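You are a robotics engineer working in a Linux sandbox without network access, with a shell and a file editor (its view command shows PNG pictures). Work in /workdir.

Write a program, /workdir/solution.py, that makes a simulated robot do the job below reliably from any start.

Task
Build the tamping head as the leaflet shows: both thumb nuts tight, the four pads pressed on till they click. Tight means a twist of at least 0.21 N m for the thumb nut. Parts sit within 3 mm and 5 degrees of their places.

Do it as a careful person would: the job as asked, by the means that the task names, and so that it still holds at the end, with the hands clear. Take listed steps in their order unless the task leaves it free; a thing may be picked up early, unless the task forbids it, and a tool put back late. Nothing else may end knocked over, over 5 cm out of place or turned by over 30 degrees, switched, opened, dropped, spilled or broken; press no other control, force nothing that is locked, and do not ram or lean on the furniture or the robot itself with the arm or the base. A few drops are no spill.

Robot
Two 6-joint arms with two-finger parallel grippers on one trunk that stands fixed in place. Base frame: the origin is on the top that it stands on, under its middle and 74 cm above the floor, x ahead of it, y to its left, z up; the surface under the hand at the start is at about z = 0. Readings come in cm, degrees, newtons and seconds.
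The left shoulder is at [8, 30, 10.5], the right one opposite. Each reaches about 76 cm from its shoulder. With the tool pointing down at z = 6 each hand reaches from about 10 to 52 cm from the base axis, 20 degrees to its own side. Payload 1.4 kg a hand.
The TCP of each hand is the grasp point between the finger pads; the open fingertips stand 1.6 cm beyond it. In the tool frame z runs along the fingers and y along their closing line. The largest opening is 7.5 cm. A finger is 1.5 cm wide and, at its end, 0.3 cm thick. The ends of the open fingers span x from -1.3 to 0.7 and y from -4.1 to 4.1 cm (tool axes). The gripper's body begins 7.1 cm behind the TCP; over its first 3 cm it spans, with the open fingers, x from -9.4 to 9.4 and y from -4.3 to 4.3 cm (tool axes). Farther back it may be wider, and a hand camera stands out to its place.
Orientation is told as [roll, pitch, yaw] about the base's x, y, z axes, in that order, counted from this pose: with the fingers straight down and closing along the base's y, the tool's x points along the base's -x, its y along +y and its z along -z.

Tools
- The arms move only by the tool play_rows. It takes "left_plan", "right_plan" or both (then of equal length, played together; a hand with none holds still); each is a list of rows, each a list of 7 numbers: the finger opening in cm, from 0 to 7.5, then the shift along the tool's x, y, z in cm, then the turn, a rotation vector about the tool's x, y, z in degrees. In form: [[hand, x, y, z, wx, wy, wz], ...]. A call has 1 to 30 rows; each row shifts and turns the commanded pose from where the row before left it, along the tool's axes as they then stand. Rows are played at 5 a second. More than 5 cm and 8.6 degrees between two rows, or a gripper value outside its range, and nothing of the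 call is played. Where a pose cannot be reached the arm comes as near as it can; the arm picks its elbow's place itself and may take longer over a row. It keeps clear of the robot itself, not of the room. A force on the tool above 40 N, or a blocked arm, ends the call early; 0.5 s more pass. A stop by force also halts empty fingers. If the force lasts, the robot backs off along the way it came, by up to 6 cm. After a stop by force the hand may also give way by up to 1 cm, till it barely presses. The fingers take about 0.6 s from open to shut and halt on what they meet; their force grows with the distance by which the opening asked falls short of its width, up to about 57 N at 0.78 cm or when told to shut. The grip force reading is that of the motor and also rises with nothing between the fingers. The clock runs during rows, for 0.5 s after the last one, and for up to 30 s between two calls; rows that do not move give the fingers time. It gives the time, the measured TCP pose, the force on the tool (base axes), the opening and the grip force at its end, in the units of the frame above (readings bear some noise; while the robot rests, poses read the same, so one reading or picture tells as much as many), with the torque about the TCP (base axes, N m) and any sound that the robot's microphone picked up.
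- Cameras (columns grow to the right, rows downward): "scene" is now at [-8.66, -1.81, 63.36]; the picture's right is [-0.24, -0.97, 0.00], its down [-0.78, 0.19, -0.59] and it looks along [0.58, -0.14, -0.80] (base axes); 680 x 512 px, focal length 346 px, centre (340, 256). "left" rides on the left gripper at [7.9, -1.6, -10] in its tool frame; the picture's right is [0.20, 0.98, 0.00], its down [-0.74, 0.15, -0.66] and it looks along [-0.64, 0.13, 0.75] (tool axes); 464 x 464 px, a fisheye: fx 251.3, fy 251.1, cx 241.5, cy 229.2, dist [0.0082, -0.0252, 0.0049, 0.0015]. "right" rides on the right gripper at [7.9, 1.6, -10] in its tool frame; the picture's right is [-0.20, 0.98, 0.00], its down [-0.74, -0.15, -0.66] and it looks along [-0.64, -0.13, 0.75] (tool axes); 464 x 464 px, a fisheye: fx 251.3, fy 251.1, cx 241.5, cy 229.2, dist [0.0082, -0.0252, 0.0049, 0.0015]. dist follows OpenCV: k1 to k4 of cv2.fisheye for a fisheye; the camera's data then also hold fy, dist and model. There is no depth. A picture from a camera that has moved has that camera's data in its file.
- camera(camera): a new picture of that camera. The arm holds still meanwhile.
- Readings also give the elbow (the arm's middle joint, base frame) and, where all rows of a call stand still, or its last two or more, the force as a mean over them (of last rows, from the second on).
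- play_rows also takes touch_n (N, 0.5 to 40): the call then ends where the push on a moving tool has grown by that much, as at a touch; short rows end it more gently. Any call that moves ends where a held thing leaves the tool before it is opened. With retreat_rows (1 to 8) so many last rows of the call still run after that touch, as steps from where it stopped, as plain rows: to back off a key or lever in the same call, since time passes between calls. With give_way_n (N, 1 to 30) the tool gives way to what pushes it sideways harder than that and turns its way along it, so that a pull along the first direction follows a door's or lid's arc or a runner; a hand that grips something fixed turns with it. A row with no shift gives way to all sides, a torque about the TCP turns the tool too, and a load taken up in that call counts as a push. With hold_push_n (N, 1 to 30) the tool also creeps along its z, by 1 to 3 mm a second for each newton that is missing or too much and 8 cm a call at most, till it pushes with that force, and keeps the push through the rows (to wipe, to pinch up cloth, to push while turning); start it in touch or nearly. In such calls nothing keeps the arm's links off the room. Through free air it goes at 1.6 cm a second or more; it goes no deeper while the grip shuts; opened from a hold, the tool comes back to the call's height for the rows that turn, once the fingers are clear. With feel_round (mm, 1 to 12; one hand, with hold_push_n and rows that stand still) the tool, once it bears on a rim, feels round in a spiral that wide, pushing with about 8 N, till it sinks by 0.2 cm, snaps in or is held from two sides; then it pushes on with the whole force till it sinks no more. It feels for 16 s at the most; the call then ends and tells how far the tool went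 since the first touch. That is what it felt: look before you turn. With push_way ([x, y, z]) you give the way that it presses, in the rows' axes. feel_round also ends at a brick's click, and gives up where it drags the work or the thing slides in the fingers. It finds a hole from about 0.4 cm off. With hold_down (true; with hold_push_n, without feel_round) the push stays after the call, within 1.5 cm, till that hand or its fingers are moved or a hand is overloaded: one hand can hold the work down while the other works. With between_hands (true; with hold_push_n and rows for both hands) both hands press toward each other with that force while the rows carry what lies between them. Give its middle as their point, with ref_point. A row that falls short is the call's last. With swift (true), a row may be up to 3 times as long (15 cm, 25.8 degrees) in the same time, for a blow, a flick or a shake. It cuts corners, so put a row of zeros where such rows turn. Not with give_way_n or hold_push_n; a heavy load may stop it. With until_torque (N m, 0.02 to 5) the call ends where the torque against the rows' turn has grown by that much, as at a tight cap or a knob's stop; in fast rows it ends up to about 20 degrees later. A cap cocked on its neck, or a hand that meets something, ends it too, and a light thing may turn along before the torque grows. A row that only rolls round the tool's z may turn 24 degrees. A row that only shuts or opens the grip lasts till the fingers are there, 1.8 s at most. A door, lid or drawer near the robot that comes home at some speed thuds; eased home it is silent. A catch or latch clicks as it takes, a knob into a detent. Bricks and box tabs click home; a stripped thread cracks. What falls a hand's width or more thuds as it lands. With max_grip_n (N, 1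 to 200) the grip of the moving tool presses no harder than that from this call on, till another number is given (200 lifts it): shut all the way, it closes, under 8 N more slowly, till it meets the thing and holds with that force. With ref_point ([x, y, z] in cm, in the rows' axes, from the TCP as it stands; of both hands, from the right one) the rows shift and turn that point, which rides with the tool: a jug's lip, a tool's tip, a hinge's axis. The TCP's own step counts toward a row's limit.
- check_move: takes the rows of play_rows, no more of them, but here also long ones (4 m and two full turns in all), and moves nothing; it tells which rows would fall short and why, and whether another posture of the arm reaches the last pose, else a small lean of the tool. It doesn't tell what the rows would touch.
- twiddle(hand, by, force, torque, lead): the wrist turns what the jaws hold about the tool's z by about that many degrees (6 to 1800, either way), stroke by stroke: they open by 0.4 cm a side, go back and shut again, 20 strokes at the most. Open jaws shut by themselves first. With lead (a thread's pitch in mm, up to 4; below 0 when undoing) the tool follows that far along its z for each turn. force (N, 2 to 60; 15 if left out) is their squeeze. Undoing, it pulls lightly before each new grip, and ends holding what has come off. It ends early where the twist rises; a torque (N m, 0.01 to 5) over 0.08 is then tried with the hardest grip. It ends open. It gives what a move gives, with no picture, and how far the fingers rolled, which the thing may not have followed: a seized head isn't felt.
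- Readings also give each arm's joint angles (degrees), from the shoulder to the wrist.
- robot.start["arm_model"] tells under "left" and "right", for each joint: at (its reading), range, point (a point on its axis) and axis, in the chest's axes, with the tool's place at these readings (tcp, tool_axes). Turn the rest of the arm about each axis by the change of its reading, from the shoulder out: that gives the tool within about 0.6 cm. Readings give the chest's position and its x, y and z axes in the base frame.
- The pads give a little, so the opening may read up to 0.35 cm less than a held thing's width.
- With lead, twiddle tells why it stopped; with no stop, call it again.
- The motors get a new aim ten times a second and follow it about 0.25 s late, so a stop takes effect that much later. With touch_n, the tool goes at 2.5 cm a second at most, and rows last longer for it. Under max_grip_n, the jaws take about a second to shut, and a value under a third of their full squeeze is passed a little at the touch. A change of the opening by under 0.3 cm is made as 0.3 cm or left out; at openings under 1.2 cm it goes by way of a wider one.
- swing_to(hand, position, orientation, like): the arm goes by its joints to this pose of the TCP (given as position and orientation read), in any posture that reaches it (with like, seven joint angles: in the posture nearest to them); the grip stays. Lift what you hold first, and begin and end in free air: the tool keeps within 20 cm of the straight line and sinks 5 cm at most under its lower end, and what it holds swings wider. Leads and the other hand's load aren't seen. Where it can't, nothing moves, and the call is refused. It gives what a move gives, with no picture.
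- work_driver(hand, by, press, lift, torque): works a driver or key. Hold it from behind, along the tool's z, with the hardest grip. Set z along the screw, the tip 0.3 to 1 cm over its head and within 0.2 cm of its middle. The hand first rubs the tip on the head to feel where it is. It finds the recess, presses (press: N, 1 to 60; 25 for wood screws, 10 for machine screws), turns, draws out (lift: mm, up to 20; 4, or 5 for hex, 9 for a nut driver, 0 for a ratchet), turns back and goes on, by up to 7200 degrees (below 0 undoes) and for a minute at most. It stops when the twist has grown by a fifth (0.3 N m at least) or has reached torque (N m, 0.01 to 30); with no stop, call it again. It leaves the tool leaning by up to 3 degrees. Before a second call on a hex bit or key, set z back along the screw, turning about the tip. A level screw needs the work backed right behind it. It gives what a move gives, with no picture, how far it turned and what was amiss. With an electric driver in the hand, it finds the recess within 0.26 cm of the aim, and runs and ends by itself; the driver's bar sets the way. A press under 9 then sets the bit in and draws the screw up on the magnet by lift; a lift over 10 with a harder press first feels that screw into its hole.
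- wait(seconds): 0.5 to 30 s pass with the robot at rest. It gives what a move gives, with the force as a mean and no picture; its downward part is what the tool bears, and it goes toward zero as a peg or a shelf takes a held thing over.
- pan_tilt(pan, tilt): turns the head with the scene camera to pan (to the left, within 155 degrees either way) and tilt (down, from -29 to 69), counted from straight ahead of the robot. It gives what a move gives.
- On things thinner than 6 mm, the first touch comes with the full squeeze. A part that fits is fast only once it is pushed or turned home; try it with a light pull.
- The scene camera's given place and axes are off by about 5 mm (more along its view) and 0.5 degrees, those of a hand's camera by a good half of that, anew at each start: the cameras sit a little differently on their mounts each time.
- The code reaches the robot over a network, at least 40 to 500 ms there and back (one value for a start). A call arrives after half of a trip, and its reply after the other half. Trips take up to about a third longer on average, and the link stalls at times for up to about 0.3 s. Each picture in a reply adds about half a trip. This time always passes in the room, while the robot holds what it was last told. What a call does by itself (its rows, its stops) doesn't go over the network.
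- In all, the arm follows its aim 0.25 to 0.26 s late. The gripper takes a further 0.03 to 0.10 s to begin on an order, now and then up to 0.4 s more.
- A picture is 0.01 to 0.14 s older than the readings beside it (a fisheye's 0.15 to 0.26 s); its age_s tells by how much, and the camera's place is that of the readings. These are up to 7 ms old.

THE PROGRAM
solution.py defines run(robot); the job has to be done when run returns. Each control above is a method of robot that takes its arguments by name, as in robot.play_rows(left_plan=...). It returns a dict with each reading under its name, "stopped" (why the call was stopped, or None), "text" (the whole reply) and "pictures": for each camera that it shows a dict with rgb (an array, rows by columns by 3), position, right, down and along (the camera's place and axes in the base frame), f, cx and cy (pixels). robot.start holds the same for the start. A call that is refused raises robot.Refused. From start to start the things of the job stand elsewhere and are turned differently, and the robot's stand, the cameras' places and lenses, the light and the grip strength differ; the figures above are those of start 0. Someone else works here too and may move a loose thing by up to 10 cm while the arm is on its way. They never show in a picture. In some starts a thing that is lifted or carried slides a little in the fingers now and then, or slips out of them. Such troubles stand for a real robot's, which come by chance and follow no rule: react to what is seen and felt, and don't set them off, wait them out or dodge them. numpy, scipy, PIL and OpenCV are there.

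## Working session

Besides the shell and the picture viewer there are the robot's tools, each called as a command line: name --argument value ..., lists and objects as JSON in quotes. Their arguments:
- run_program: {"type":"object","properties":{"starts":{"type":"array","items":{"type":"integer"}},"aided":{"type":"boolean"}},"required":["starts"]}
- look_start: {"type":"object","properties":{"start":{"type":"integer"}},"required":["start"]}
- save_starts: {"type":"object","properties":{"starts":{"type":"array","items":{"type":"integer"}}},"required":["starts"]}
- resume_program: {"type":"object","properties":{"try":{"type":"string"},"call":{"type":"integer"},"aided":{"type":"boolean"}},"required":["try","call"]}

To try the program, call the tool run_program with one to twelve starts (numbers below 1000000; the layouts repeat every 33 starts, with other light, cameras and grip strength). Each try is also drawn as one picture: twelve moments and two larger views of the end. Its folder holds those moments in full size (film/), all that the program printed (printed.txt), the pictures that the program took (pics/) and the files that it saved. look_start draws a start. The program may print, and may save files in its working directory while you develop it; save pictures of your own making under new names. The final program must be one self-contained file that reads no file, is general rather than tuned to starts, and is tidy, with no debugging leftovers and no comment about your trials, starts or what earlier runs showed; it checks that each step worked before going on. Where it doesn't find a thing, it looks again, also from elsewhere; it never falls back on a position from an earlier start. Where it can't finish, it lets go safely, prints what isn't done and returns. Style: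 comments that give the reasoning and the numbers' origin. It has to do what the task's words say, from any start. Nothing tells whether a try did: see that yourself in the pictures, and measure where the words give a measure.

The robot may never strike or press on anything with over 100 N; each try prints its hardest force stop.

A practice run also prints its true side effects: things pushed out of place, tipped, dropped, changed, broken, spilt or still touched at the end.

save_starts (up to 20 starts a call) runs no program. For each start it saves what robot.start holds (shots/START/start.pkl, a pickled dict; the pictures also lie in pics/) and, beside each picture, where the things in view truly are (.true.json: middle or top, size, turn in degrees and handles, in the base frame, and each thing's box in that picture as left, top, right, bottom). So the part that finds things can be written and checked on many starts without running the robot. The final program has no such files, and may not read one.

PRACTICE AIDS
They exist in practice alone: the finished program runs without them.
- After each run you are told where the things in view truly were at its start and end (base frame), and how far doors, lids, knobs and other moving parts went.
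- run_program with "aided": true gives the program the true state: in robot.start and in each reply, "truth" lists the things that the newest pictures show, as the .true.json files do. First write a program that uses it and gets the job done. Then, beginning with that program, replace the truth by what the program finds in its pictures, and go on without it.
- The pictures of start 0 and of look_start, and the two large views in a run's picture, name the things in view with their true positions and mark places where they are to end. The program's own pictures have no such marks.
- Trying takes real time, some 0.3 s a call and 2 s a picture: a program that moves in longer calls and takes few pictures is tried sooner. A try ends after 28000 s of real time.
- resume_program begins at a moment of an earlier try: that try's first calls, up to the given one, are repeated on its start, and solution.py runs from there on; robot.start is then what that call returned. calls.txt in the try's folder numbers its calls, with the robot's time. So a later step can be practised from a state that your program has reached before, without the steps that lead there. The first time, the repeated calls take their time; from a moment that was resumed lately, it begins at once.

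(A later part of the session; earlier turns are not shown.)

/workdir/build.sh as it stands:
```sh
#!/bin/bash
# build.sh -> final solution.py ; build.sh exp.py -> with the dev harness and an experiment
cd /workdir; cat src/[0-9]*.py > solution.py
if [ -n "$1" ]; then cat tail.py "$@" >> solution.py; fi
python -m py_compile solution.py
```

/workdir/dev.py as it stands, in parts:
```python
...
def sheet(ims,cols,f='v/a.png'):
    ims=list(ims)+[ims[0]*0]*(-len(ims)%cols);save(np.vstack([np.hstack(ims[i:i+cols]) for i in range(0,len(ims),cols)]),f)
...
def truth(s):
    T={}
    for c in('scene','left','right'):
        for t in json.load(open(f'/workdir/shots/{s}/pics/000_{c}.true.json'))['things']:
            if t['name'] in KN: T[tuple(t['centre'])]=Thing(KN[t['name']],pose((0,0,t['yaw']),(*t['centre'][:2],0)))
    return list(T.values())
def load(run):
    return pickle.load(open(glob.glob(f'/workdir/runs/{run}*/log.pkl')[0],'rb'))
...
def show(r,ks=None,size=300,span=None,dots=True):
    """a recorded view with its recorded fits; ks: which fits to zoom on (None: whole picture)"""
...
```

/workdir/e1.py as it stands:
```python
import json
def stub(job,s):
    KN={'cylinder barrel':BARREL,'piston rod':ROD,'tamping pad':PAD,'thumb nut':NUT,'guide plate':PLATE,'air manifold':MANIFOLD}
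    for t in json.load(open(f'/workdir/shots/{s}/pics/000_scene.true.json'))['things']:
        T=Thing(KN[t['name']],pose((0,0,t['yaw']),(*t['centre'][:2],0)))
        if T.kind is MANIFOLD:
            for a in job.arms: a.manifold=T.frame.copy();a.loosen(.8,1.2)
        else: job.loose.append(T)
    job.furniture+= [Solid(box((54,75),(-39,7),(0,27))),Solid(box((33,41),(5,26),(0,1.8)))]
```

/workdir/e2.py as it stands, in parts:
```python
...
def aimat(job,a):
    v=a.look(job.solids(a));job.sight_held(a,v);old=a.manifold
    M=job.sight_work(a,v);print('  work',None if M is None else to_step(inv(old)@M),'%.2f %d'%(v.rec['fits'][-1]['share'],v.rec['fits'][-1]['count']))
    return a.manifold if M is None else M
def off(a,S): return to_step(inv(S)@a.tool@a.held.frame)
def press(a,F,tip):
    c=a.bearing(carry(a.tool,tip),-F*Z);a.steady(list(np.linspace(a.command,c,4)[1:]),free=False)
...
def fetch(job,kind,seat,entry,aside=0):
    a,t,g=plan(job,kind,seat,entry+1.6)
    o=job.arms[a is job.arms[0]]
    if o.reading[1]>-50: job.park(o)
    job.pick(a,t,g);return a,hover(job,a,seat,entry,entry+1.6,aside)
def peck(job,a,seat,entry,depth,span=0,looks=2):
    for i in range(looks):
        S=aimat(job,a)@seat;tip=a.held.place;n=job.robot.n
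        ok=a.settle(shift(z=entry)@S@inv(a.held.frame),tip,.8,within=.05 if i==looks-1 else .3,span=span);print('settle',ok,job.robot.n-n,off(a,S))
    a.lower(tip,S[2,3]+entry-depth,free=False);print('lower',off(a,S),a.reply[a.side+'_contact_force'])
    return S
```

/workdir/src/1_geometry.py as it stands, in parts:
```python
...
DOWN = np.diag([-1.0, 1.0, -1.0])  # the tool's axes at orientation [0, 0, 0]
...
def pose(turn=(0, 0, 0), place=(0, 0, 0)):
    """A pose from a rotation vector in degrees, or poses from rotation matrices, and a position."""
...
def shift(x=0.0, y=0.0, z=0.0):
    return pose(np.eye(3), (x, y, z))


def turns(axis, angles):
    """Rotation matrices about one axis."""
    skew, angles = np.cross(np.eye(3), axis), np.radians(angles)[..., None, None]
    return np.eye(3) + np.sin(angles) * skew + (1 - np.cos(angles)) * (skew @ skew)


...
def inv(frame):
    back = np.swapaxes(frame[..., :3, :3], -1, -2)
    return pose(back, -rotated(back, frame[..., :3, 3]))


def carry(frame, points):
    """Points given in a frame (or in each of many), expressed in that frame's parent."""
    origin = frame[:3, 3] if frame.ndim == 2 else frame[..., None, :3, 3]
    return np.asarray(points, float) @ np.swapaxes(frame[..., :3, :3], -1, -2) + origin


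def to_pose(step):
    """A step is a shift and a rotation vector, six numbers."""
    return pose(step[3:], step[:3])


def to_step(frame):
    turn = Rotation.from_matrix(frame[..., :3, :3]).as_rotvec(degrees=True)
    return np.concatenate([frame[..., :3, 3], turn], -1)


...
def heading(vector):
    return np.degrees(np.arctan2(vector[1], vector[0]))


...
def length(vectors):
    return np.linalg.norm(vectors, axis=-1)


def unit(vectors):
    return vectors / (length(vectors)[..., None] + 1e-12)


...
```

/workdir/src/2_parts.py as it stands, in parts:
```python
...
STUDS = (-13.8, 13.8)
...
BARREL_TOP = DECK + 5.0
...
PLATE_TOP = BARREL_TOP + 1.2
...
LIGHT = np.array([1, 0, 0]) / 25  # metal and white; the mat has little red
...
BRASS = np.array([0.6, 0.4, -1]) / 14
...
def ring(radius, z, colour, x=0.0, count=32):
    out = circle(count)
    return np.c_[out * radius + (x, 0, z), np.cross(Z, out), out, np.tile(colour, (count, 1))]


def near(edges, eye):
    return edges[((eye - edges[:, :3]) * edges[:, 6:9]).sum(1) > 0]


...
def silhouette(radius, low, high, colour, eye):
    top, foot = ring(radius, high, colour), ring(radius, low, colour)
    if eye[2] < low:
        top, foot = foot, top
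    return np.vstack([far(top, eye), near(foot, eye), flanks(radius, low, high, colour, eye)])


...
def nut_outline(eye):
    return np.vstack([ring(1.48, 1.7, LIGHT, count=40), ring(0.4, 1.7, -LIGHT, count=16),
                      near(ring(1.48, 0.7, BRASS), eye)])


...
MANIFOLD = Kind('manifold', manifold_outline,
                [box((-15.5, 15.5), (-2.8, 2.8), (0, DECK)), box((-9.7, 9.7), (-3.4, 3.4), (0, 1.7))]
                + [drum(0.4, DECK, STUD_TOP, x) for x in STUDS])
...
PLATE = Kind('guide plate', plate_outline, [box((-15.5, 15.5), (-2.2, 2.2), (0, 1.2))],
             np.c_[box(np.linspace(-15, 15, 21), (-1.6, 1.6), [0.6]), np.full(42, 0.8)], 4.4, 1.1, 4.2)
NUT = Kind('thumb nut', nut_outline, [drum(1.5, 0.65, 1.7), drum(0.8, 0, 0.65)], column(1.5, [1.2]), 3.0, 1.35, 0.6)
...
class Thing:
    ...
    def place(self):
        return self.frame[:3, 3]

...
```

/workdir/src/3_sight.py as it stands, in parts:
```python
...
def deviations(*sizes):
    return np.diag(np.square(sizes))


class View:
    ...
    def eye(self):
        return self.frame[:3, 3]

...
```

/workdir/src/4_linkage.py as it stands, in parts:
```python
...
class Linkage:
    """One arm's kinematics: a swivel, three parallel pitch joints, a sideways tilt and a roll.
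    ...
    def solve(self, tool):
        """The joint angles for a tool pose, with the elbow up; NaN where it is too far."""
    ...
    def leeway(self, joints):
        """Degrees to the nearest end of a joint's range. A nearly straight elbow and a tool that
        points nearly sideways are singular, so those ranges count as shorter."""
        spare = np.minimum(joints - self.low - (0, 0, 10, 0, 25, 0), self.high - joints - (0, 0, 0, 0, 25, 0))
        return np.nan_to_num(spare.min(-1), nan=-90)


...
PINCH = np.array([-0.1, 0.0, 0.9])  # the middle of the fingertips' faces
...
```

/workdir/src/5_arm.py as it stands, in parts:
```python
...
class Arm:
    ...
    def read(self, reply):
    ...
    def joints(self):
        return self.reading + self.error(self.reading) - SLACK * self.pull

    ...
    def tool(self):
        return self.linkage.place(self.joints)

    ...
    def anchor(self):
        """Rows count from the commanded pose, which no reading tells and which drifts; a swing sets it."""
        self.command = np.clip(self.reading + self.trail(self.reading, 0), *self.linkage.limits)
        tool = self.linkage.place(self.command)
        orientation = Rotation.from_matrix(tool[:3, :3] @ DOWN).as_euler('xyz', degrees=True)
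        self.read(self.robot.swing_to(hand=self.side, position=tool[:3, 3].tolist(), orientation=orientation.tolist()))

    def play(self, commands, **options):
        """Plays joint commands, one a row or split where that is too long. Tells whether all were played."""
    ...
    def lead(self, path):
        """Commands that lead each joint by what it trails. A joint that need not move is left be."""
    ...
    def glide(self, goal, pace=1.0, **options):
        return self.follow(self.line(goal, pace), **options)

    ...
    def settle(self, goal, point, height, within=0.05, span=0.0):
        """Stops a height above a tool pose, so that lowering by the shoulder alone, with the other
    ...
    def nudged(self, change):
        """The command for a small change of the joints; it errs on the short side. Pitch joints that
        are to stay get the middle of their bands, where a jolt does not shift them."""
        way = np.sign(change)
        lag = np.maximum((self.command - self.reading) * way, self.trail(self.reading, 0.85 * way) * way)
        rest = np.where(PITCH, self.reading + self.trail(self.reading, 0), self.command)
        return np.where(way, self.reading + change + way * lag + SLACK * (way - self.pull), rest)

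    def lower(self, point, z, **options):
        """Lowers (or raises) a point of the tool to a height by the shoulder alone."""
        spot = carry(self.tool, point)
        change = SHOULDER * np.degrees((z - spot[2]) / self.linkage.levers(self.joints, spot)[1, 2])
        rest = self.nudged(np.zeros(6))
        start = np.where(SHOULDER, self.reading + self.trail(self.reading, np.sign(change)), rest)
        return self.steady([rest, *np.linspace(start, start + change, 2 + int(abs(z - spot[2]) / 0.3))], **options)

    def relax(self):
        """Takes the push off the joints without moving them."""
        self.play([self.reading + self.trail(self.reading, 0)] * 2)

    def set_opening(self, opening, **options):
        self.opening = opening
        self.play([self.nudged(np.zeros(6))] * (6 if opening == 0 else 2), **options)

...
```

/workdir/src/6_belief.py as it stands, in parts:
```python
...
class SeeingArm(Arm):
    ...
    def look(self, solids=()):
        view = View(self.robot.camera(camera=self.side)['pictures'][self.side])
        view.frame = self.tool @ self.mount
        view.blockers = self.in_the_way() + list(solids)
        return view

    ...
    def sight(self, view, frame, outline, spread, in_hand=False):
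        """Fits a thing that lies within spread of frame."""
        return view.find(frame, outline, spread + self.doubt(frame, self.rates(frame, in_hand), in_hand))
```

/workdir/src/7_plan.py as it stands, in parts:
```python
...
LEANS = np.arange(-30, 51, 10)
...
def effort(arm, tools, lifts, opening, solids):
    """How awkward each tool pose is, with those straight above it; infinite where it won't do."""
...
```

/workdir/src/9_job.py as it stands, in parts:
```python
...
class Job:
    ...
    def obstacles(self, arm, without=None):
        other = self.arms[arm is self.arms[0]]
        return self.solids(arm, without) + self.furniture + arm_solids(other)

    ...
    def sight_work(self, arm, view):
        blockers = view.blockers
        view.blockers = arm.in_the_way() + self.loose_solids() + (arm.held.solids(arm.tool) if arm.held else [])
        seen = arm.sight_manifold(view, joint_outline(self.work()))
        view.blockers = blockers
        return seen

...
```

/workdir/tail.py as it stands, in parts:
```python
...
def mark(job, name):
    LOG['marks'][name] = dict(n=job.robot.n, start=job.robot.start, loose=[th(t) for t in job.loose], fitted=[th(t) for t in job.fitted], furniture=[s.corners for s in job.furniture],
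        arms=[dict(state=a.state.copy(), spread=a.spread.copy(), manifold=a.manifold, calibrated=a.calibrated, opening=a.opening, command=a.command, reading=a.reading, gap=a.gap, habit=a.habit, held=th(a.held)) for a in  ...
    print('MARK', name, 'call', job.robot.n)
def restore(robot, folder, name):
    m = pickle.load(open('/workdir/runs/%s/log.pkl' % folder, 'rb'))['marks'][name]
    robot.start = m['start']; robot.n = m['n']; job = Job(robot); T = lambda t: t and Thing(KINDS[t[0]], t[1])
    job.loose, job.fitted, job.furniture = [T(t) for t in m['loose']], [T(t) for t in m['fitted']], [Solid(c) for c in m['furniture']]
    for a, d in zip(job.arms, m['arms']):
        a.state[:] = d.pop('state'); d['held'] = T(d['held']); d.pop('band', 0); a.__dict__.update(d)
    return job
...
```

```bash
cd /workdir && cat >> dev.py <<'E'
def trace(L,st,m,h,lo,hi):
    K=Linkage(st,h);a=m['arms'][h=='right'] if m else None;C=K.place(a['command']) if m else None;Q=a['reading'] if m else None
    rd=lambda r:pose(Rotation.from_euler('xyz',r[h+'_orientation'],degrees=True).as_matrix()@DOWN,r[h+'_position'])
    for n,k,kw,r in L['calls']:
        if k=='swing_to' and kw['hand']==h: C=pose(Rotation.from_euler('xyz',kw['orientation'],degrees=True).as_matrix()@DOWN,kw['position']);Q=K.solve(rd(r))
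        if k!='play_rows' or h+'_plan' not in kw: continue
        c0=K.solve(C)
        for row in kw[h+'_plan']: C=C@to_pose(np.array(row[1:]))
        q=K.solve(rd(r));c=K.solve(C)
        if lo<=n<=hi: print(n,len(kw[h+'_plan']),'dc',c-c0,'dq',q-Q,'lag',c-q)
        Q=q
        if 'now the measured' in r['text']: C=rd(r)
S=lambda s:pickle.load(open(f'/workdir/shots/{s}/start.pkl','rb'))
E
cat > t.py <<'E'
from dev import *
trace(load('022'),S(0),load('021')['marks']['plateover'],'left',407,440)
E
python t.py
```

```text
407 14 dc [  5.91 -22.17  35.53 -18.84   3.98   5.42] dq [  5.2  -17.26  30.9  -15.48   2.65   4.69] lag [ 0.27 -3.03 -0.96 -2.49  0.06  0.31]
408 6 dc [ 0.   -1.92  5.3  -4.52  0.12 -0.  ] dq [ 0.05 -1.74  4.74 -4.27  0.18  0.06] lag [ 0.22 -3.21 -0.4  -2.74 -0.    0.26]
409 6 dc [-0.    1.79 -1.05  0.77  0.28 -0.87] dq [ 0.05 -0.   -0.03 -0.21  0.01 -0.05] lag [ 0.16 -1.41 -1.42 -1.76  0.26 -0.56]
410 6 dc [ 0.   -0.   -0.04  0.68  0.41 -0.17] dq [-0.01  0.04 -0.3   0.37  0.42 -0.47] lag [ 0.17 -1.46 -1.16 -1.45  0.25 -0.27]
411 6 dc [ 0.    0.04 -0.3   0.15  0.    0.93] dq [ 0.04 -0.04 -0.11  0.05  0.22  0.4 ] lag [ 0.13 -1.38 -1.34 -1.35  0.03  0.26]
412 6 dc [-0.   -0.04 -0.11  0.19 -1.46  0.  ] dq [ 0.    0.   -0.05  0.03 -0.17  0.09] lag [ 0.13 -1.42 -1.41 -1.18 -1.26  0.17]
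413 6 dc [ 0.    0.   -0.05  0.21 -0.06 -0.7 ] dq [ 0.03 -0.01 -0.03  0.    0.05 -0.05] lag [ 0.1  -1.41 -1.43 -0.98 -1.37 -0.48]
414 6 dc [ 0.   -0.01 -0.03  0.23 -0.   -0.17] dq [-0.03 -0.06 -0.04  0.57 -0.24 -0.32] lag [ 0.12 -1.35 -1.42 -1.32 -1.13 -0.33]
415 6 dc [-0.   -0.05 -0.03 -1.66  1.47  0.85] dq [ 0.03  0.01 -0.02 -0.46  0.24  0.33] lag [ 0.09 -1.42 -1.43 -2.52  0.09  0.19]
416 6 dc [ 0.    0.01 -0.03  1.23  0.26 -0.68] dq [ 0.03  0.12 -0.25  0.26  0.18 -0.19] lag [ 0.07 -1.54 -1.2  -1.55  0.17 -0.3 ]
417 13 dc [-0.    4.2  -0.25 -0.5  -0.    0.  ] dq [ 0.05  2.07 -0.26 -0.08  0.07 -0.01] lag [ 0.01  0.59 -1.2  -1.96  0.1  -0.3 ]
418 11 dc [ 0.   -5.38 -0.24  0.12  0.   -0.  ] dq [-0.05 -1.04 -0.56  0.22 -0.06 -0.  ] lag [ 0.06 -3.75 -0.88 -2.06  0.16 -0.29]
419 6 dc [-1.   -1.44  2.64 -1.43 -2.23  0.  ] dq [-0.35 -1.59  1.81 -0.78 -0.71  0.04] lag [-0.59 -3.6  -0.05 -2.71 -1.36 -0.34]
420 6 dc [-0.    2.1  -1.31  1.41  2.22 -0.14] dq [-0.07  0.05 -0.15  0.25  0.59 -0.11] lag [-0.52 -1.55 -1.21 -1.55  0.26 -0.37]
421 6 dc [ 0.    0.05 -0.03  0.12  0.09  0.  ] dq [-0.02  0.02 -0.05  0.06  0.17  0.06] lag [-0.5  -1.52 -1.18 -1.49  0.17 -0.42]
422 6 dc [-0.    0.02 -0.05 -0.6  -1.66 -0.06] dq [ 0.02 -0.02  0.03 -0.06 -0.13  0.03] lag [-0.52 -1.49 -1.26 -2.02 -1.36 -0.52]
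423 6 dc [ 0.   -0.02  0.03  0.57 -0.14 -0.1 ] dq [-0.02  0.04 -0.06  0.07 -0.1  -0.03] lag [-0.5  -1.55 -1.18 -1.52 -1.4  -0.59]
424 6 dc [-0.    0.04 -0.06  0.12 -0.1  -0.06] dq [-0.09 -0.05  0.11 -0.07 -0.41 -0.24] lag [-0.4  -1.45 -1.34 -1.32 -1.08 -0.42]
425 6 dc [ 0.   -0.05  0.11 -0.76  1.37  0.92] dq [-0.04 -0.   -0.   -0.07  0.18  0.32] lag [-0.36 -1.5  -1.23 -2.01  0.12  0.18]
426 6 dc [-0.   -0.   -0.    0.59 -1.44  0.  ] dq [ 0.    0.09 -0.21  0.16 -0.09 -0.01] lag [-0.36 -1.6  -1.03 -1.58 -1.24  0.19]
427 13 dc [-0.    4.31 -0.21 -0.53 -0.    0.  ] dq [ 0.04  2.52  0.05 -0.05 -0.1   0.11] lag [-0.4   0.2  -1.29 -2.05 -1.13  0.08]
428 12 dc [ 0.   -5.77  0.08  0.25  0.   -0.  ] dq [-0.11 -2.13 -0.21  0.15 -0.05 -0.  ] lag [-0.29 -3.44 -1.   -1.95 -1.08  0.09]
429 6 dc [-0.    1.93 -0.23 -1.04 -0.65  0.23] dq [ 0.02 -0.01  0.14 -0.57 -0.27  0.06] lag [-0.31 -1.5  -1.37 -2.42 -1.47  0.26]
430 6 dc [ 0.   -0.01  0.13  0.37 -0.3   0.09] dq [-0.01  0.09 -0.1  -0.05 -0.54  0.1 ] lag [-0.29 -1.6  -1.14 -2.   -1.23  0.25]
431 6 dc [ 0.    0.09 -0.1   0.56  1.56  0.  ] dq [-0.   -0.14  0.28 -0.19  0.09  0.01] lag [-0.29 -1.38 -1.52 -1.25  0.24  0.24]
432 6 dc [ 0.   -0.14  0.28  0.15  0.29  0.  ] dq [ 0.04  0.09 -0.24  0.32  0.33 -0.02] lag [-0.33 -1.61 -1.   -1.42  0.2   0.26]
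433 12 dc [-0.    4.04 -0.24 -0.59 -0.    0.  ] dq [ 0.02  1.72 -0.16 -0.02  0.17  0.  ] lag [-0.35  0.72 -1.08 -1.99  0.02  0.25]
434 11 dc [ 0.   -5.65 -0.14  0.16  0.   -0.  ] dq [-0.04 -1.69  0.27 -0.21  0.22  0.16] lag [-0.31 -3.24 -1.49 -1.62 -0.2   0.09]
435 6 dc [-0.    1.73  0.25  0.38 -0.   -0.99] dq [-0.08  0.24 -0.31  0.23 -0.1  -0.45] lag [-0.22 -1.75 -0.93 -1.47 -0.1  -0.45]
436 6 dc [-0.    0.11 -0.31  0.35 -1.18 -0.12] dq [ 0.11 -0.09  0.08  0.44  0.06 -0.04] lag [-0.33 -1.55 -1.32 -1.57 -1.33 -0.53]
437 6 dc [ 0.   -0.08  0.09 -1.05  1.67 -0.1 ] dq [-0.09  0.06 -0.12 -0.06  0.22 -0.04] lag [-0.25 -1.69 -1.12 -2.55  0.12 -0.6 ]
438 6 dc [-0.    0.05 -0.12 -0.05 -1.6   0.  ] dq [-0.03 -0.03 -0.03 -0.02 -0.29 -0.17] lag [-0.21 -1.6  -1.2  -2.59 -1.19 -0.43]
439 6 dc [ 0.   -0.03 -0.03  0.57 -0.14  0.84] dq [ 0.02 -0.08 -0.11 -0.09 -0.12  0.27] lag [-0.24 -1.55 -1.13 -1.93 -1.21  0.15]
440 6 dc [ 0.   -0.09 -0.11  0.53 -0.    0.  ] dq [-0.03  0.13 -0.26  0.25 -0.01  0.03] lag [-0.21 -1.77 -0.98 -1.65 -1.21  0.12]
```

```bash
cd /workdir && cat > t.py <<'E'
from dev import *
out=[]
for s in range(33):
    st=S(s);K=[Linkage(st,h) for h in('left','right')];M=[t for t in truth(s) if t.kind is MANIFOLD][0].frame;row=[]
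    for x in STUDS:
        p=carry(M,[x,0,0]);best=[]
        for z in(11.7,10.6):
          b=99
          for k in K:
            r=unit((p-k.points[0])*(1,1,0));ax=np.cross(r,Z)
            T=np.arange(0,30,1.);R=turns(ax,T)@turns(Z,heading(r))@DOWN
            q=k.solve(pose(R,p+(0,0,z)));ok=k.leeway(q)>2
            if ok.any(): b=min(b,T[ok][0])
          best.append(int(b))
        row.append(tuple(best))
    out.append(f'{s}:{row[0]}{row[1]}')
print(' '.join(out))
E
python t.py
```

```text
0:(1, 0)(0, 0) 1:(0, 0)(12, 10) 2:(11, 9)(0, 0) 3:(0, 0)(0, 0) 4:(5, 4)(0, 0) 5:(0, 0)(0, 0) 6:(0, 0)(0, 0) 7:(7, 6)(0, 0) 8:(5, 4)(0, 0) 9:(7, 5)(0, 0) 10:(0, 0)(0, 0) 11:(0, 0)(1, 0) 12:(0, 0)(0, 0) 13:(5, 4)(0, 0) 14:(3, 1)(0, 0) 15:(0, 0)(0, 0) 16:(0, 0)(0, 0) 17:(2, 1)(0, 0) 18:(4, 2)(5, 3) 19:(4, 3)(0, 0) 20:(0, 0)(0, 0) 21:(0, 0)(0, 0) 22:(3, 1)(0, 0) 23:(0, 0)(0, 0) 24:(4, 2)(0, 0) 25:(0, 0)(0, 0) 26:(11, 9)(0, 0) 27:(0, 0)(0, 0) 28:(0, 0)(0, 0) 29:(0, 0)(0, 0) 30:(0, 0)(0, 0) 31:(0, 0)(0, 0) 32:(0, 0)(8, 6)
```

```bash
cd /workdir && cat > e3.py <<'E'
def main(robot):
    job=restore(robot,'021_start0','plateover');a=job.arms[0]
    seat=shift(0,0,BARREL_TOP)
    if (a.tool@a.held.frame)[:3,0]@a.manifold[:3,0]<0: seat=seat@pose((0,0,180))
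    S=aimat(job,a)@seat@shift(-.13,0,0)
    a.glide(shift(z=4.85)@S@inv(a.held.frame),.5);tip=a.held.place
    for i in range(4):
        n=robot.n
        ok=a.settle(shift(z=3.25)@S@inv(a.held.frame),tip,.9,within=.07,span=7);n=robot.n-n
        a.lower(tip,S[2,3]+2.3,free=False);print(ok,n,off(a,S),a.reply[a.side+'_contact_force'])
        if off(a,S)[2]<2.75: break
        a.lower(tip,S[2,3]+4.3,free=False)
    else: return
    mark(job,'platein')
    for z in (1.6,.7,-.2): a.glide(shift(z=z)@S@inv(a.held.frame),.3,free=False);print('down',off(a,S),a.reply[a.side+'_contact_force'])
    if off(a,S)[2]>.3: return
    a.held=None;a.relax();a.set_opening(5.6);job.fitted.append(Thing(PLATE,seat));a.glide(shift(z=3)@a.tool);job.sight_work(a,a.look())
    mark(job,'plate')
    global LEANS;LEANS=np.array([0])
    a,seat=fetch(job,NUT,shift(STUDS[1],0,PLATE_TOP),1.3)
    S=peck(job,a,seat,1.3,.6);a.look()
    mark(job,'nuton')
E
./build.sh e1.py e2.py e3.py
```

```text
(no output)
```

resume_program --try "021_start0" --call 405

```text
start 0: the program ran to its end; ended at 967 s after 36 calls; force stops 0; side effects: th nut0 is still touched; picture: runs/023_start0/film.png
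truly, at the start (base frame, cm): air manifold middle [32.7, -12.9, 5.0], turned -88.0 degrees; cylinder barrel middle [27.3, 13.0, 2.5], turned 71.0 degrees; piston rod middle [46.0, -6.0, 3.8], turned -93.0 degrees; cylinder barrel middle [24.7, 20.1, 2.5], turned -67.0 degrees; piston rod middle [59.8, 10.8, 3.8], turned -145.0 degrees; cylinder barrel middle [47.6, -0.9, 2.5], turned -129.0 degrees; piston rod middle [19.9, 14.7, 3.8], turned -167.0 degrees; cylinder barrel middle [54.3, 17.6, 2.5], turned -174.0 degrees; piston rod middle [47.6, 6.5, 3.8], turned -158.0 degrees; guide plate middle [19.9, -17.8, 0.6], turned -110.0 degrees; tamping pad middle [47.4, -44.7, 1.3], turned 23.0 degrees; tamping pad middle [34.1, -49.2, 1.3], turned -152.0 degrees; tamping pad middle [47.4, -20.1, 1.3], turned -72.0 degrees; tamping pad middle [24.1, -38.0, 1.3], turned 120.0 degrees; thumb nut middle [38.9, -32.8, 0.9], turned 21.0 degrees; thumb nut middle [43.2, -12.7, 0.9], turned 131.0 degrees
truly, at the end (base frame, cm): air manifold middle [32.7, -12.9, 5.0], turned -88.0 degrees; cylinder barrel middle [32.4, -3.9, 4.9], turned 40.0 degrees; piston rod middle [32.7, -9.9, 6.8], turned -59.0 degrees; cylinder barrel middle [32.9, -15.9, 4.9], turned -99.0 degrees; piston rod middle [33.0, -22.0, 6.8], turned -147.0 degrees; cylinder barrel middle [33.0, -21.9, 4.9], turned -18.0 degrees; piston rod middle [32.4, -4.0, 6.8], turned 161.0 degrees; cylinder barrel middle [32.7, -9.9, 4.9], turned 131.0 degrees; piston rod middle [32.9, -16.0, 6.8], turned 162.0 degrees; guide plate middle [32.7, -12.9, 8.0], turned -88.0 degrees; tamping pad middle [47.4, -44.7, 1.3], turned 23.0 degrees; tamping pad middle [34.1, -49.2, 1.3], turned -152.0 degrees; tamping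 pad middle [47.4, -20.1, 1.3], turned -72.0 degrees; tamping pad middle [24.1, -38.0, 1.3], turned 120.0 degrees; thumb nut middle [33.2, -26.6, 10.2], turned 20.0 degrees; thumb nut middle [43.2, -12.7, 0.9], turned 131.0 degrees
  held [ 0.    0.   -0.02 -0.39  0.09  0.05] 0.93 271 sd [0.01 0.01 0.01 0.29 0.06 0.04]
  work [ 0.02  0.1   0.    0.07 -0.06  0.08] 0.58 86
True 1 [ 0.33  0.06  3.06  0.02 -0.15 -0.21] [2.0, -2.4, 3.7]
True 4 [ 0.1  -0.06  2.54 -0.2   1.01 -0.11] [-3.4, 6.0, -4.8]
MARK platein call 415
down [-0.01 -0.02  1.75  0.33 -0.05 -0.02] [3.0, -5.7, -2.4]
down [ 0.01 -0.02  0.67  0.15  0.05 -0.02] [5.7, -7.4, -1.8]
down [ 0.   -0.04 -0.06  0.24 -0.24 -0.07] [3.8, -6.4, -1.0]
MARK plate call 422
plan thumb nut 3.9974859567922922 right [ 38.9 -32.8   0. ] 0
  pick miss True 3 [-0.17 -0.41 -0.02] [-0.02 -0.04  0.17]
  gap 2.81 45.5 [-0.04 -0.    0.17]
  held [-0.08 -0.03 -0.03  0.2   0.5   0.07] 0.70 37 sd [0.07 0.04 0.08 0.62 1.36 0.47]
hover cost 2.4738937096299844
  held [-0.02 -0.    0.04 -0.11 -0.35  0.01] 0.46 25 sd [0.07 0.04 0.1  0.68 1.56 0.47]
  work [ 0.08 -0.06  0.   -0.07  0.02 -0.07] 0.70 219
settle True 1 [ 0.11  0.06  2.12 -0.47 -1.97 -0.02]
  held [-0.    0.    0.01 -0.03 -0.1  -0.  ] 0.52 28 sd [0.07 0.04 0.1  0.68 1.53 0.47]
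  work [ 0.09  0.07  0.01  0.04  0.02 -0.09] 0.68 198
settle True 1 [-0.02 -0.03  2.05 -0.63 -1.8  -0.06]
lower [-0.03  0.07  0.77  0.43  0.89 -0.06] [-2.5, 1.6, 0.2]
MARK nuton call 441
calls 441 real 122
```

```bash
cd /workdir && cat > t.py <<'E'
from dev import *
L=load('023')
V=L['views'];print([(r['n'],len(r['fits'])) for r in V])
sheet([show(V[1],size=400),show(V[-3],size=400),show(V[-2],[0],size=400,span=130),show(V[-4],[0],size=400,span=130),show(V[-2],[0],size=400,span=130,dots=False),show(V[-1],size=400)],3)
E
python t.py
cat > e3.py <<'E'
def main(robot):
    job=restore(robot,'023_start0','nuton');a=job.arms[1]
    S=a.manifold@shift(STUDS[1],0,PLATE_TOP);tip=a.held.place
    press(a,3,tip);print('press',off(a,S),a.reading)
    for i in range(4):
        r=robot.twiddle(hand=a.side,by=720,force=12,torque=.3,lead=1.25);a.read(r)
        print(r['time'],off(a,S),a.reading,r['right_wrist_torque'],r['right_finger_gap'],r['stopped'])
        a.look()
        if r['stopped']: break
E
./build.sh e1.py e2.py e3.py; sed -i 's/\[:260\]/[:420]/' tail.py; ./build.sh e1.py e2.py e3.py
```

```text
[(406, 2), (422, 1), (427, 1), (430, 1), (433, 1), (436, 2), (438, 2), (441, 0)]
```

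View /workdir/v/a.png

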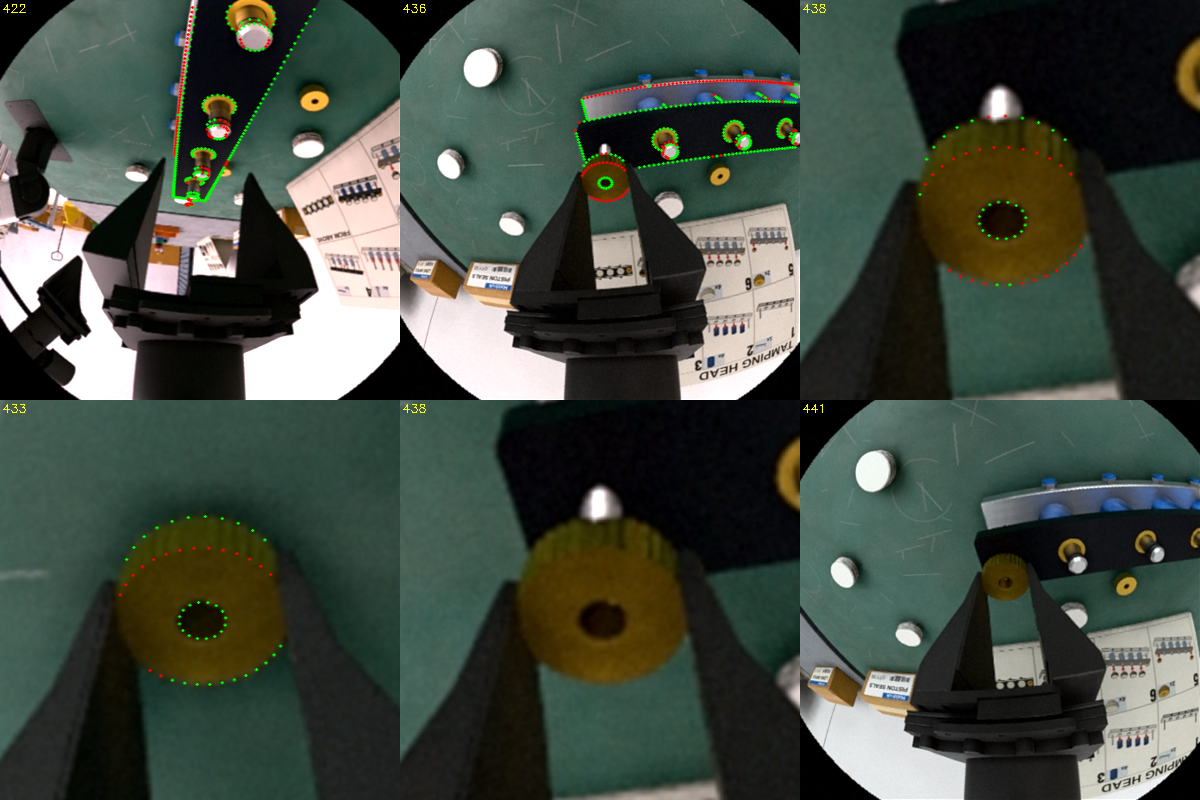

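resume_program --try "023_start0" --call 441

```text
start 0: the program ran to its end; ended at 1000 s after 3 calls; force stops 0; side effects: th nut0 is still touched; picture: runs/024_start0/film.png
truly, at the start (base frame, cm): air manifold middle [32.7, -12.9, 5.0], turned -88.0 degrees; cylinder barrel middle [27.3, 13.0, 2.5], turned 71.0 degrees; piston rod middle [46.0, -6.0, 3.8], turned -93.0 degrees; cylinder barrel middle [24.7, 20.1, 2.5], turned -67.0 degrees; piston rod middle [59.8, 10.8, 3.8], turned -145.0 degrees; cylinder barrel middle [47.6, -0.9, 2.5], turned -129.0 degrees; piston rod middle [19.9, 14.7, 3.8], turned -167.0 degrees; cylinder barrel middle [54.3, 17.6, 2.5], turned -174.0 degrees; piston rod middle [47.6, 6.5, 3.8], turned -158.0 degrees; guide plate middle [19.9, -17.8, 0.6], turned -110.0 degrees; tamping pad middle [47.4, -44.7, 1.3], turned 23.0 degrees; tamping pad middle [34.1, -49.2, 1.3], turned -152.0 degrees; tamping pad middle [47.4, -20.1, 1.3], turned -72.0 degrees; tamping pad middle [24.1, -38.0, 1.3], turned 120.0 degrees; thumb nut middle [38.9, -32.8, 0.9], turned 21.0 degrees; thumb nut middle [43.2, -12.7, 0.9], turned 131.0 degrees
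truly, at the end (base frame, cm): air manifold middle [32.7, -12.9, 5.0], turned -88.0 degrees; cylinder barrel middle [32.4, -3.9, 4.9], turned 40.0 degrees; piston rod middle [32.7, -9.9, 6.8], turned -59.0 degrees; cylinder barrel middle [32.9, -15.9, 4.9], turned -99.0 degrees; piston rod middle [33.1, -22.0, 6.8], turned -147.0 degrees; cylinder barrel middle [33.0, -21.9, 4.9], turned -18.0 degrees; piston rod middle [32.4, -4.0, 6.8], turned 161.0 degrees; cylinder barrel middle [32.7, -9.9, 4.9], turned 131.0 degrees; piston rod middle [32.9, -16.0, 6.8], turned 162.0 degrees; guide plate middle [32.7, -12.9, 8.0], turned -88.0 degrees; tamping pad middle [47.4, -44.7, 1.3], turned 23.0 degrees; tamping pad middle [34.1, -49.2, 1.3], turned -152.0 degrees; tamping pad middle [47.4, -20.1, 1.3], turned -72.0 degrees; tamping pad middle [24.1, -38.0, 1.3], turned 120.0 degrees; thumb nut middle [33.2, -26.6, 10.2], turned -87.0 degrees; thumb nut middle [43.2, -12.7, 0.9], turned 131.0 degrees
press [ -0.11   0.03   0.75  -0.42   1.05 109.98] [ 7.18  9.26 96.07 73.68 90.42  0.89]
999.6 [  0.15  -0.26   0.03  -2.49   1.05 -13.99] [ -0.79  -4.08 111.53  73.63  89.91 116.52] [-0.1, 0.04, 0.1] 2.89 the arm has no room for the strokes
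calls 444 real 68
```

```bash
cd /workdir && cat >> e2.py <<'E'
def stroke_plan(job,a,S):
    yaws=-np.arange(0,720,8.);G=shift(z=1.2)@pose(turns(Y,-np.array([0,10,20,30]))@DOWN)@shift(0,0,-PINCH[2])
    T=pose(np.eye(3),S[:3,3])@pose(turns(Z,yaws))@G[:,None]
    c=effort(a,T,(0,.8),4.4,job.obstacles(a));best=(0,)
    for k in range(len(G)):
        q=a.linkage.solve(T[k]);ok=np.isfinite(c[k])
        for i in range(45):
            j=i
            while j<min(i+27,89) and ok[j] and ok[j+1] and abs(q[j+1]-q[j]).max()<20: j+=1
            sc=(j-i)-2*k-.3*c[k,i:j+1].mean() if j>i else 0
            if sc>best[0]: best=(sc,k,T[k,i:j+1])
    print('stroke',best[1],len(best[2])*8-8);return best[2]
E
cat > e3.py <<'E'
def main(robot):
    job=restore(robot,'023_start0','nuton');a=job.arms[1];h=a.side
    S=a.manifold@shift(STUDS[1],0,PLATE_TOP);tip=a.held.place
    T=stroke_plan(job,a,S);z=.75
    k=np.argmin([length(to_step(inv(a.tool)@t)[3:]) for t in T]);print('from',k,len(T))
    for i in range(22):
        P=a.linkage.solve(shift(z=z)@T)
        if i:
            a.opening=4.4;c=a.lead(a.linkage.solve(shift(z=z)@T[:k+1][::-1]));a.play([a.nudged(np.zeros(6))]*2+c+[c[-1]])
            e=to_step(inv(shift(z=z)@T[0])@a.tool)[:3];a.set_opening(0,max_grip_n=12);g=a.gap;k=0
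        else: e=g=0
        y0=heading(a.tool[:3,1]);ok=a.play(a.lead(P[k+1:]),until_torque=.1);k=np.argmin(abs(P[:,5]-a.joints[5]));z=max(z-.125*8*k/360,0)
        print(i,'z %.2f'%z,e,g,'end',k,to_step(inv(shift(z=z)@T[k])@a.tool)[:3],a.reply[h+'_wrist_torque'],a.reply[h+'_contact_force'],(a.command-a.reading)[5].round(2))
        a.held=None
        if i%4==3 or not ok:
            v=a.look();f=a.sight(v,S@shift(z=z),nut_outline,deviations(.05,.05,.3,.1,.1,.01));print('   nut z',(inv(S)@f.frame)[:3,3],f.share)
        if not ok: break
    mark(job,'nutdown')
E
./build.sh e1.py e2.py e3.py
```

```text
(no output)
```

resume_program --try "023_start0" --call 441 --aided true

```text
start 0: the program ran to its end; ended at 971 s after 2 calls; force stops 0; side effects: th nut0 is still touched; picture: runs/025_start0/film.png
truly, at the start (base frame, cm): air manifold middle [32.7, -12.9, 5.0], turned -88.0 degrees; cylinder barrel middle [27.3, 13.0, 2.5], turned 71.0 degrees; piston rod middle [46.0, -6.0, 3.8], turned -93.0 degrees; cylinder barrel middle [24.7, 20.1, 2.5], turned -67.0 degrees; piston rod middle [59.8, 10.8, 3.8], turned -145.0 degrees; cylinder barrel middle [47.6, -0.9, 2.5], turned -129.0 degrees; piston rod middle [19.9, 14.7, 3.8], turned -167.0 degrees; cylinder barrel middle [54.3, 17.6, 2.5], turned -174.0 degrees; piston rod middle [47.6, 6.5, 3.8], turned -158.0 degrees; guide plate middle [19.9, -17.8, 0.6], turned -110.0 degrees; tamping pad middle [47.4, -44.7, 1.3], turned 23.0 degrees; tamping pad middle [34.1, -49.2, 1.3], turned -152.0 degrees; tamping pad middle [47.4, -20.1, 1.3], turned -72.0 degrees; tamping pad middle [24.1, -38.0, 1.3], turned 120.0 degrees; thumb nut middle [38.9, -32.8, 0.9], turned 21.0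 degrees; thumb nut middle [43.2, -12.7, 0.9], turned 131.0 degrees
truly, at the end (base frame, cm): air manifold middle [32.7, -12.9, 5.0], turned -88.0 degrees; cylinder barrel middle [32.4, -3.9, 4.9], turned 40.0 degrees; piston rod middle [32.6, -9.9, 6.8], turned -59.0 degrees; cylinder barrel middle [32.8, -16.0, 4.9], turned -99.0 degrees; piston rod middle [33.0, -22.0, 6.8], turned -147.0 degrees; cylinder barrel middle [33.0, -21.9, 4.9], turned -18.0 degrees; piston rod middle [32.3, -4.0, 6.8], turned 161.0 degrees; cylinder barrel middle [32.6, -9.9, 4.9], turned 131.0 degrees; piston rod middle [32.8, -16.0, 6.8], turned 162.0 degrees; guide plate middle [32.7, -12.9, 8.0], turned -88.0 degrees; tamping pad middle [47.4, -44.7, 1.3], turned 23.0 degrees; tamping pad middle [34.1, -49.2, 1.3], turned -152.0 degrees; tamping pad middle [47.4, -20.1, 1.3], turned -72.0 degrees; tamping pad middle [24.1, -38.0, 1.3], turned 120.0 degrees; thumb nut middle [33.1, -26.6, 10.2], turned -45.0 degrees; thumb nut middle [43.2, -12.7, 0.9], turned 131.0 degrees
stroke 0 216
from 14 28
0 z 0.69 0 0 end 22 [ 0.2   0.05 -0.41] [-0.2, 0.33, -0.04] [-2.1, 1.1, -1.5] 0.0
   nut z [-0.14 -0.05  0.74] 0.5555555555555556
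MARK nutdown call 443
calls 443 real 20
```

```bash
cd /workdir && cat > t.py <<'E'
from dev import *
L=load('025')
for n,k,kw,r in L['calls']:
    if k=='play_rows': print(r['stopped']);print(np.array(kw['right_plan'])[:12,1:])
print(load('024')['calls'][1][3]['text'][:600])
E
python t.py; ls runs/025_start0/pics; python -c "
import json,glob
for f in glob.glob('/workdir/runs/025_start0/pics/*true*'):
    print([t for t in json.load(open(f))['things'] if 'nut' in t['name']])"
```

```text
stopped in row 11 (right hand): the torque grew by the amount asked; the commanded pose is now the measured one
[[ 0.15  0.02 -0.21 -0.14 -1.33  5.11]
 [ 0.12  0.01 -0.21 -0.22 -1.31  5.11]
 [ 0.05  0.    0.01  0.03  0.03  8.  ]
 [ 0.05  0.    0.01  0.03  0.02  8.  ]
 [ 0.04  0.    0.01  0.03  0.02  8.  ]
 [ 0.04  0.    0.01  0.03  0.02  8.  ]
 [ 0.04  0.    0.01  0.03  0.01  8.  ]
 [ 0.04  0.01  0.01  0.03  0.01  8.  ]
 [ 0.04  0.01  0.01  0.02  0.01  8.  ]
 [ 0.03  0.01  0.01  0.03 -0.01  8.  ]
 [ 0.03  0.01  0.    0.02 -0.01  8.  ]
 [ 0.04  0.01 -0.    0.03 -0.    8.  ]]
time: 999.6
left_position: [16.06, 34.7, 19.56]
left_orientation: [-1.8, -42.5, 28.3]
left_contact_force: [0.6, 2.0, 1.1]
left_wrist_torque: [0.04, -0.03, -0.06]
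left_finger_gap: 5.58
left_gripper_force: 0.0
left_joint angles: [-26.2, -60.1, 0.0, 122.7, 74.9, 89.6, 1.5]
left_elbow: [-12.7, 20.79, 23.69]
right_position: [32.87, -26.41, 11.15]
right_orientation: [-1.0, -0.4, -117.3]
right_contact_force: [2.4, -0.7, 2.1]
right_wrist_torque: [-0.1, 0.04, 0.1]
right_finger_gap: 2.89
right_gripper_force: 13.8
right_joint angles: [-0.8, -4.1, 0.0, 111.5, 73.6, 89.9, 116.4]
right_elbow: [6.1, -30.0, 3
502_right.json
502_right.png
504_right.json
504_right.png
```

```bash
cd /workdir && python - <<'E'
s=open('e3.py').read()
s=s.replace(",until_torque=.1)",")").replace("max_grip_n=12","max_grip_n=10").replace("range(22)","range(15)").replace("i%4==3","i%2==0")
s=s.replace("e=g=0","e=g=0;a.set_opening(0,max_grip_n=10)")
open('e3.py','w').write(s)
s=open('src/2_parts.py').read()
s=s.replace("np.vstack([ring(1.48, 1.7, LIGHT, count=40), ring(0.4, 1.7, -LIGHT, count=16),\n                      near(ring(1.48, 0.7, BRASS), eye)])","np.vstack([silhouette(1.48, 0.7, 1.7, BRASS, eye), ring(0.4, 1.7, -BRASS, count=16)])")
open('src/2_parts.py','w').write(s)
E
./build.sh e1.py e2.py e3.py
```

```text
(no output)
```

resume_program --try "023_start0" --call 441

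```text
start 0: the program ran to its end; ended at 1208 s after 66 calls; force stops 0; side effects: th nut0 is still touched; picture: runs/026_start0/film.png
truly, at the start (base frame, cm): air manifold middle [32.7, -12.9, 5.0], turned -88.0 degrees; cylinder barrel middle [27.3, 13.0, 2.5], turned 71.0 degrees; piston rod middle [46.0, -6.0, 3.8], turned -93.0 degrees; cylinder barrel middle [24.7, 20.1, 2.5], turned -67.0 degrees; piston rod middle [59.8, 10.8, 3.8], turned -145.0 degrees; cylinder barrel middle [47.6, -0.9, 2.5], turned -129.0 degrees; piston rod middle [19.9, 14.7, 3.8], turned -167.0 degrees; cylinder barrel middle [54.3, 17.6, 2.5], turned -174.0 degrees; piston rod middle [47.6, 6.5, 3.8], turned -158.0 degrees; guide plate middle [19.9, -17.8, 0.6], turned -110.0 degrees; tamping pad middle [47.4, -44.7, 1.3], turned 23.0 degrees; tamping pad middle [34.1, -49.2, 1.3], turned -152.0 degrees; tamping pad middle [47.4, -20.1, 1.3], turned -72.0 degrees; tamping pad middle [24.1, -38.0, 1.3], turned 120.0 degrees; thumb nut middle [38.9, -32.8, 0.9], turned 21.0 degrees; thumb nut middle [43.2, -12.7, 0.9], turned 131.0 degrees
truly, at the end (base frame, cm): air manifold middle [32.7, -12.9, 5.0], turned -88.0 degrees; cylinder barrel middle [32.4, -3.9, 4.9], turned 40.0 degrees; piston rod middle [32.7, -9.9, 6.8], turned -59.0 degrees; cylinder barrel middle [32.9, -16.0, 4.9], turned -99.0 degrees; piston rod middle [33.1, -21.9, 6.8], turned -147.0 degrees; cylinder barrel middle [33.1, -21.9, 4.9], turned -18.0 degrees; piston rod middle [32.4, -4.0, 6.8], turned 161.0 degrees; cylinder barrel middle [32.7, -9.9, 4.9], turned 131.0 degrees; piston rod middle [32.9, -16.0, 6.8], turned 162.0 degrees; guide plate middle [32.8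, -13.0, 8.8], turned -88.0 degrees; tamping pad middle [47.4, -44.7, 1.3], turned 23.0 degrees; tamping pad middle [34.1, -49.2, 1.3], turned -152.0 degrees; tamping pad middle [47.4, -20.1, 1.3], turned -72.0 degrees; tamping pad middle [24.1, -38.0, 1.3], turned 120.0 degrees; thumb nut middle [33.2, -26.6, 9.3], turned -117.0 degrees; thumb nut middle [43.2, -12.7, 0.9], turned 131.0 degrees
stroke 0 216
from 14 28
0 z 0.68 0 0 end 27 [ 0.18  0.01 -0.39] [-0.04, -0.07, 0.03] [4.5, -0.9, 1.6] 3.05
   nut z [-0.08 -0.04  0.58] 1.0
1 z 0.60 [ 0.02 -0.11 -0.07] 2.85 end 27 [ 0.29 -0.01 -0.06] [-0.11, -0.05, 0.05] [4.2, 0.5, 0.5] 2.84
2 z 0.53 [-0.01 -0.12 -0.17] 2.89 end 27 [ 0.13  0.02 -0.17] [-0.04, -0.04, 0.02] [4.3, -0.9, 2.2] 3.01
   nut z [-0.13 -0.02  0.47] 0.9487179487179487
3 z 0.45 [-0.11 -0.16 -0.08] 2.89 end 27 [ 0.09  0.01 -0.07] [0.02, -0.06, 0.06] [3.4, -0.6, 1.8] 3.02
4 z 0.38 [ 0.   -0.25 -0.09] 2.89 end 27 [ 0.05  0.06 -0.07] [-0.05, -0.06, 0.05] [5.2, -0.3, 2.0] 3.36
   nut z [-0.04 -0.    0.33] 0.8717948717948718
5 z 0.30 [-0.23 -0.14 -0.04] 2.89 end 27 [ 0.06  0.05 -0.05] [-0.03, -0.1, 0.05] [3.8, -0.3, 1.6] 3.23
6 z 0.23 [-0.29 -0.12  0.06] 2.89 end 27 [0.03 0.05 0.03] [-0.05, -0.04, 0.08] [3.5, -0.5, 1.2] 1.43
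   nut z [-0.12  0.02  0.17] 0.7948717948717948
7 z 0.15 [-0.2  -0.31 -0.04] 2.89 end 27 [ 0.08  0.05 -0.04] [-0.03, -0.03, 0.04] [3.9, -0.4, 2.1] 2.97
8 z 0.08 [-0.12 -0.17 -0.04] 2.89 end 27 [ 0.1   0.04 -0.01] [-0.04, -0.08, 0.07] [2.8, -0.5, 2.3] 3.18
   nut z [-0.1  -0.02 -0.01] 0.7692307692307693
9 z 0.00 [-0.12 -0.28  0.04] 2.89 end 27 [ 0.27 -0.01  0.04] [-0.03, -0.12, 0.08] [2.9, -0.2, 1.6] 2.58
10 z 0.00 [-0.11 -0.43 -0.03] 2.92 end 27 [0.03 0.06 0.08] [-0.11, -0.03, 0.14] [3.8, -0.5, 2.1] 3.32
   nut z [-0.11  0.02 -0.11] 0.9024390243902439
11 z 0.00 [-0.09 -0.16  0.13] 2.92 end 27 [0.16 0.02 0.21] [-0.06, 0.04, 0.11] [2.5, -0.2, 1.1] 3.0
12 z 0.00 [-0.34 -0.29  0.  ] 2.92 end 27 [ 0.31 -0.03  0.16] [0.02, 0.03, 0.17] [3.6, -1.5, 2.0] 0.59
   nut z [-0.27 -0.03 -0.25] 0.9210526315789473
13 z 0.00 [-0.28 -0.15  0.13] 2.85 end 27 [0.14 0.01 0.1 ] [0.03, 0.02, 0.13] [3.6, -1.5, 0.7] 3.07
14 z 0.00 [-0.04 -0.25  0.1 ] 2.92 end 27 [0.11 0.04 0.16] [0.03, 0.09, 0.1] [3.1, -1.5, 1.3] 2.8
   nut z [-0.19  0.02 -0.3 ] 0.8974358974358975
MARK nutdown call 507
calls 507 real 514
```

```bash
cd /workdir && grep -n camera runs/026_start0/calls.txt | tail -8
python - <<'E'
s=open('tail.py').read()
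s=s.replace("robot.start = m['start']","robot.resumed = robot.start; robot.start = m['start']")
open('tail.py','w').write(s)
E
cat >> e2.py <<'E'
def nutz(job,a,S,z):
    v=a.look();M=job.sight_work(a,v);M=a.manifold if M is None else M
    S=M@inv(a.manifold)@S;f=a.sight(v,S@shift(z=z),nut_outline,deviations(.03,.03,.3,.1,.1,.01));print('   nut z',(inv(S)@f.frame)[:3,3],'%.2f'%f.share)
def strokes(job,a,S,z,count,first=True,grip=10):
    T=stroke_plan(job,a,S);h=a.side
    k=np.argmin([length(to_step(inv(a.tool)@t)[3:]) for t in T]);print('from',k,len(T))
    for i in range(count):
        P=a.linkage.solve(shift(z=z)@T)
        if i or not first:
            a.opening=4.4;c=a.lead(a.linkage.solve(shift(z=z)@T[:k+1][::-1]));a.play([a.nudged(np.zeros(6))]*2+c+[c[-1]])
            e=to_step(inv(shift(z=z)@T[0])@a.tool)[:3];k=0
        else: e=0
        a.set_opening(0,max_grip_n=grip);g=a.gap
        a.play(a.lead(P[k+1:]));z=max(z-.12*8*(len(T)-1-k)/360,0);k=len(T)-1
        print(i,'z %.2f'%z,e,g,to_step(inv(shift(z=z)@T[k])@a.tool)[:3],a.reply[h+'_wrist_torque'],(a.command-a.reading)[5].round(2))
        a.held=None
        if i%2==0: nutz(job,a,S,z)
    return T
E
cat > e3.py <<'E'
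def main(robot):
    job=restore(robot,'023_start0','nuton');a=job.arms[1];a.held=None;a.read(robot.resumed);robot.n=481
    a.command=a.reading;a.set_opening(4.6);a.anchor();job.fitted.append(Thing(NUT,shift(STUDS[1],0,PLATE_TOP+.1)));a.glide(shift(z=2.5)@a.tool)
    global LEANS;LEANS=np.array([10])
    a,seat=fetch(job,NUT,shift(STUDS[0],0,PLATE_TOP),1.3)
    S=peck(job,a,seat,1.3,.7);a.look()
    mark(job,'nuton')
    if off(a,S)[2]>1: return
    strokes(job,a,S,.75,16)
    mark(job,'nutdown')
E
./build.sh e1.py e2.py e3.py
```

```text
444:444 972.4 s camera
453:453 1006.5 s camera
462:462 1039.5 s camera
471:471 1072.9 s camera
480:480 1105.7 s camera
489:489 1139.9 s camera
498:498 1174.3 s camera
507:507 1208.2 s camera
```

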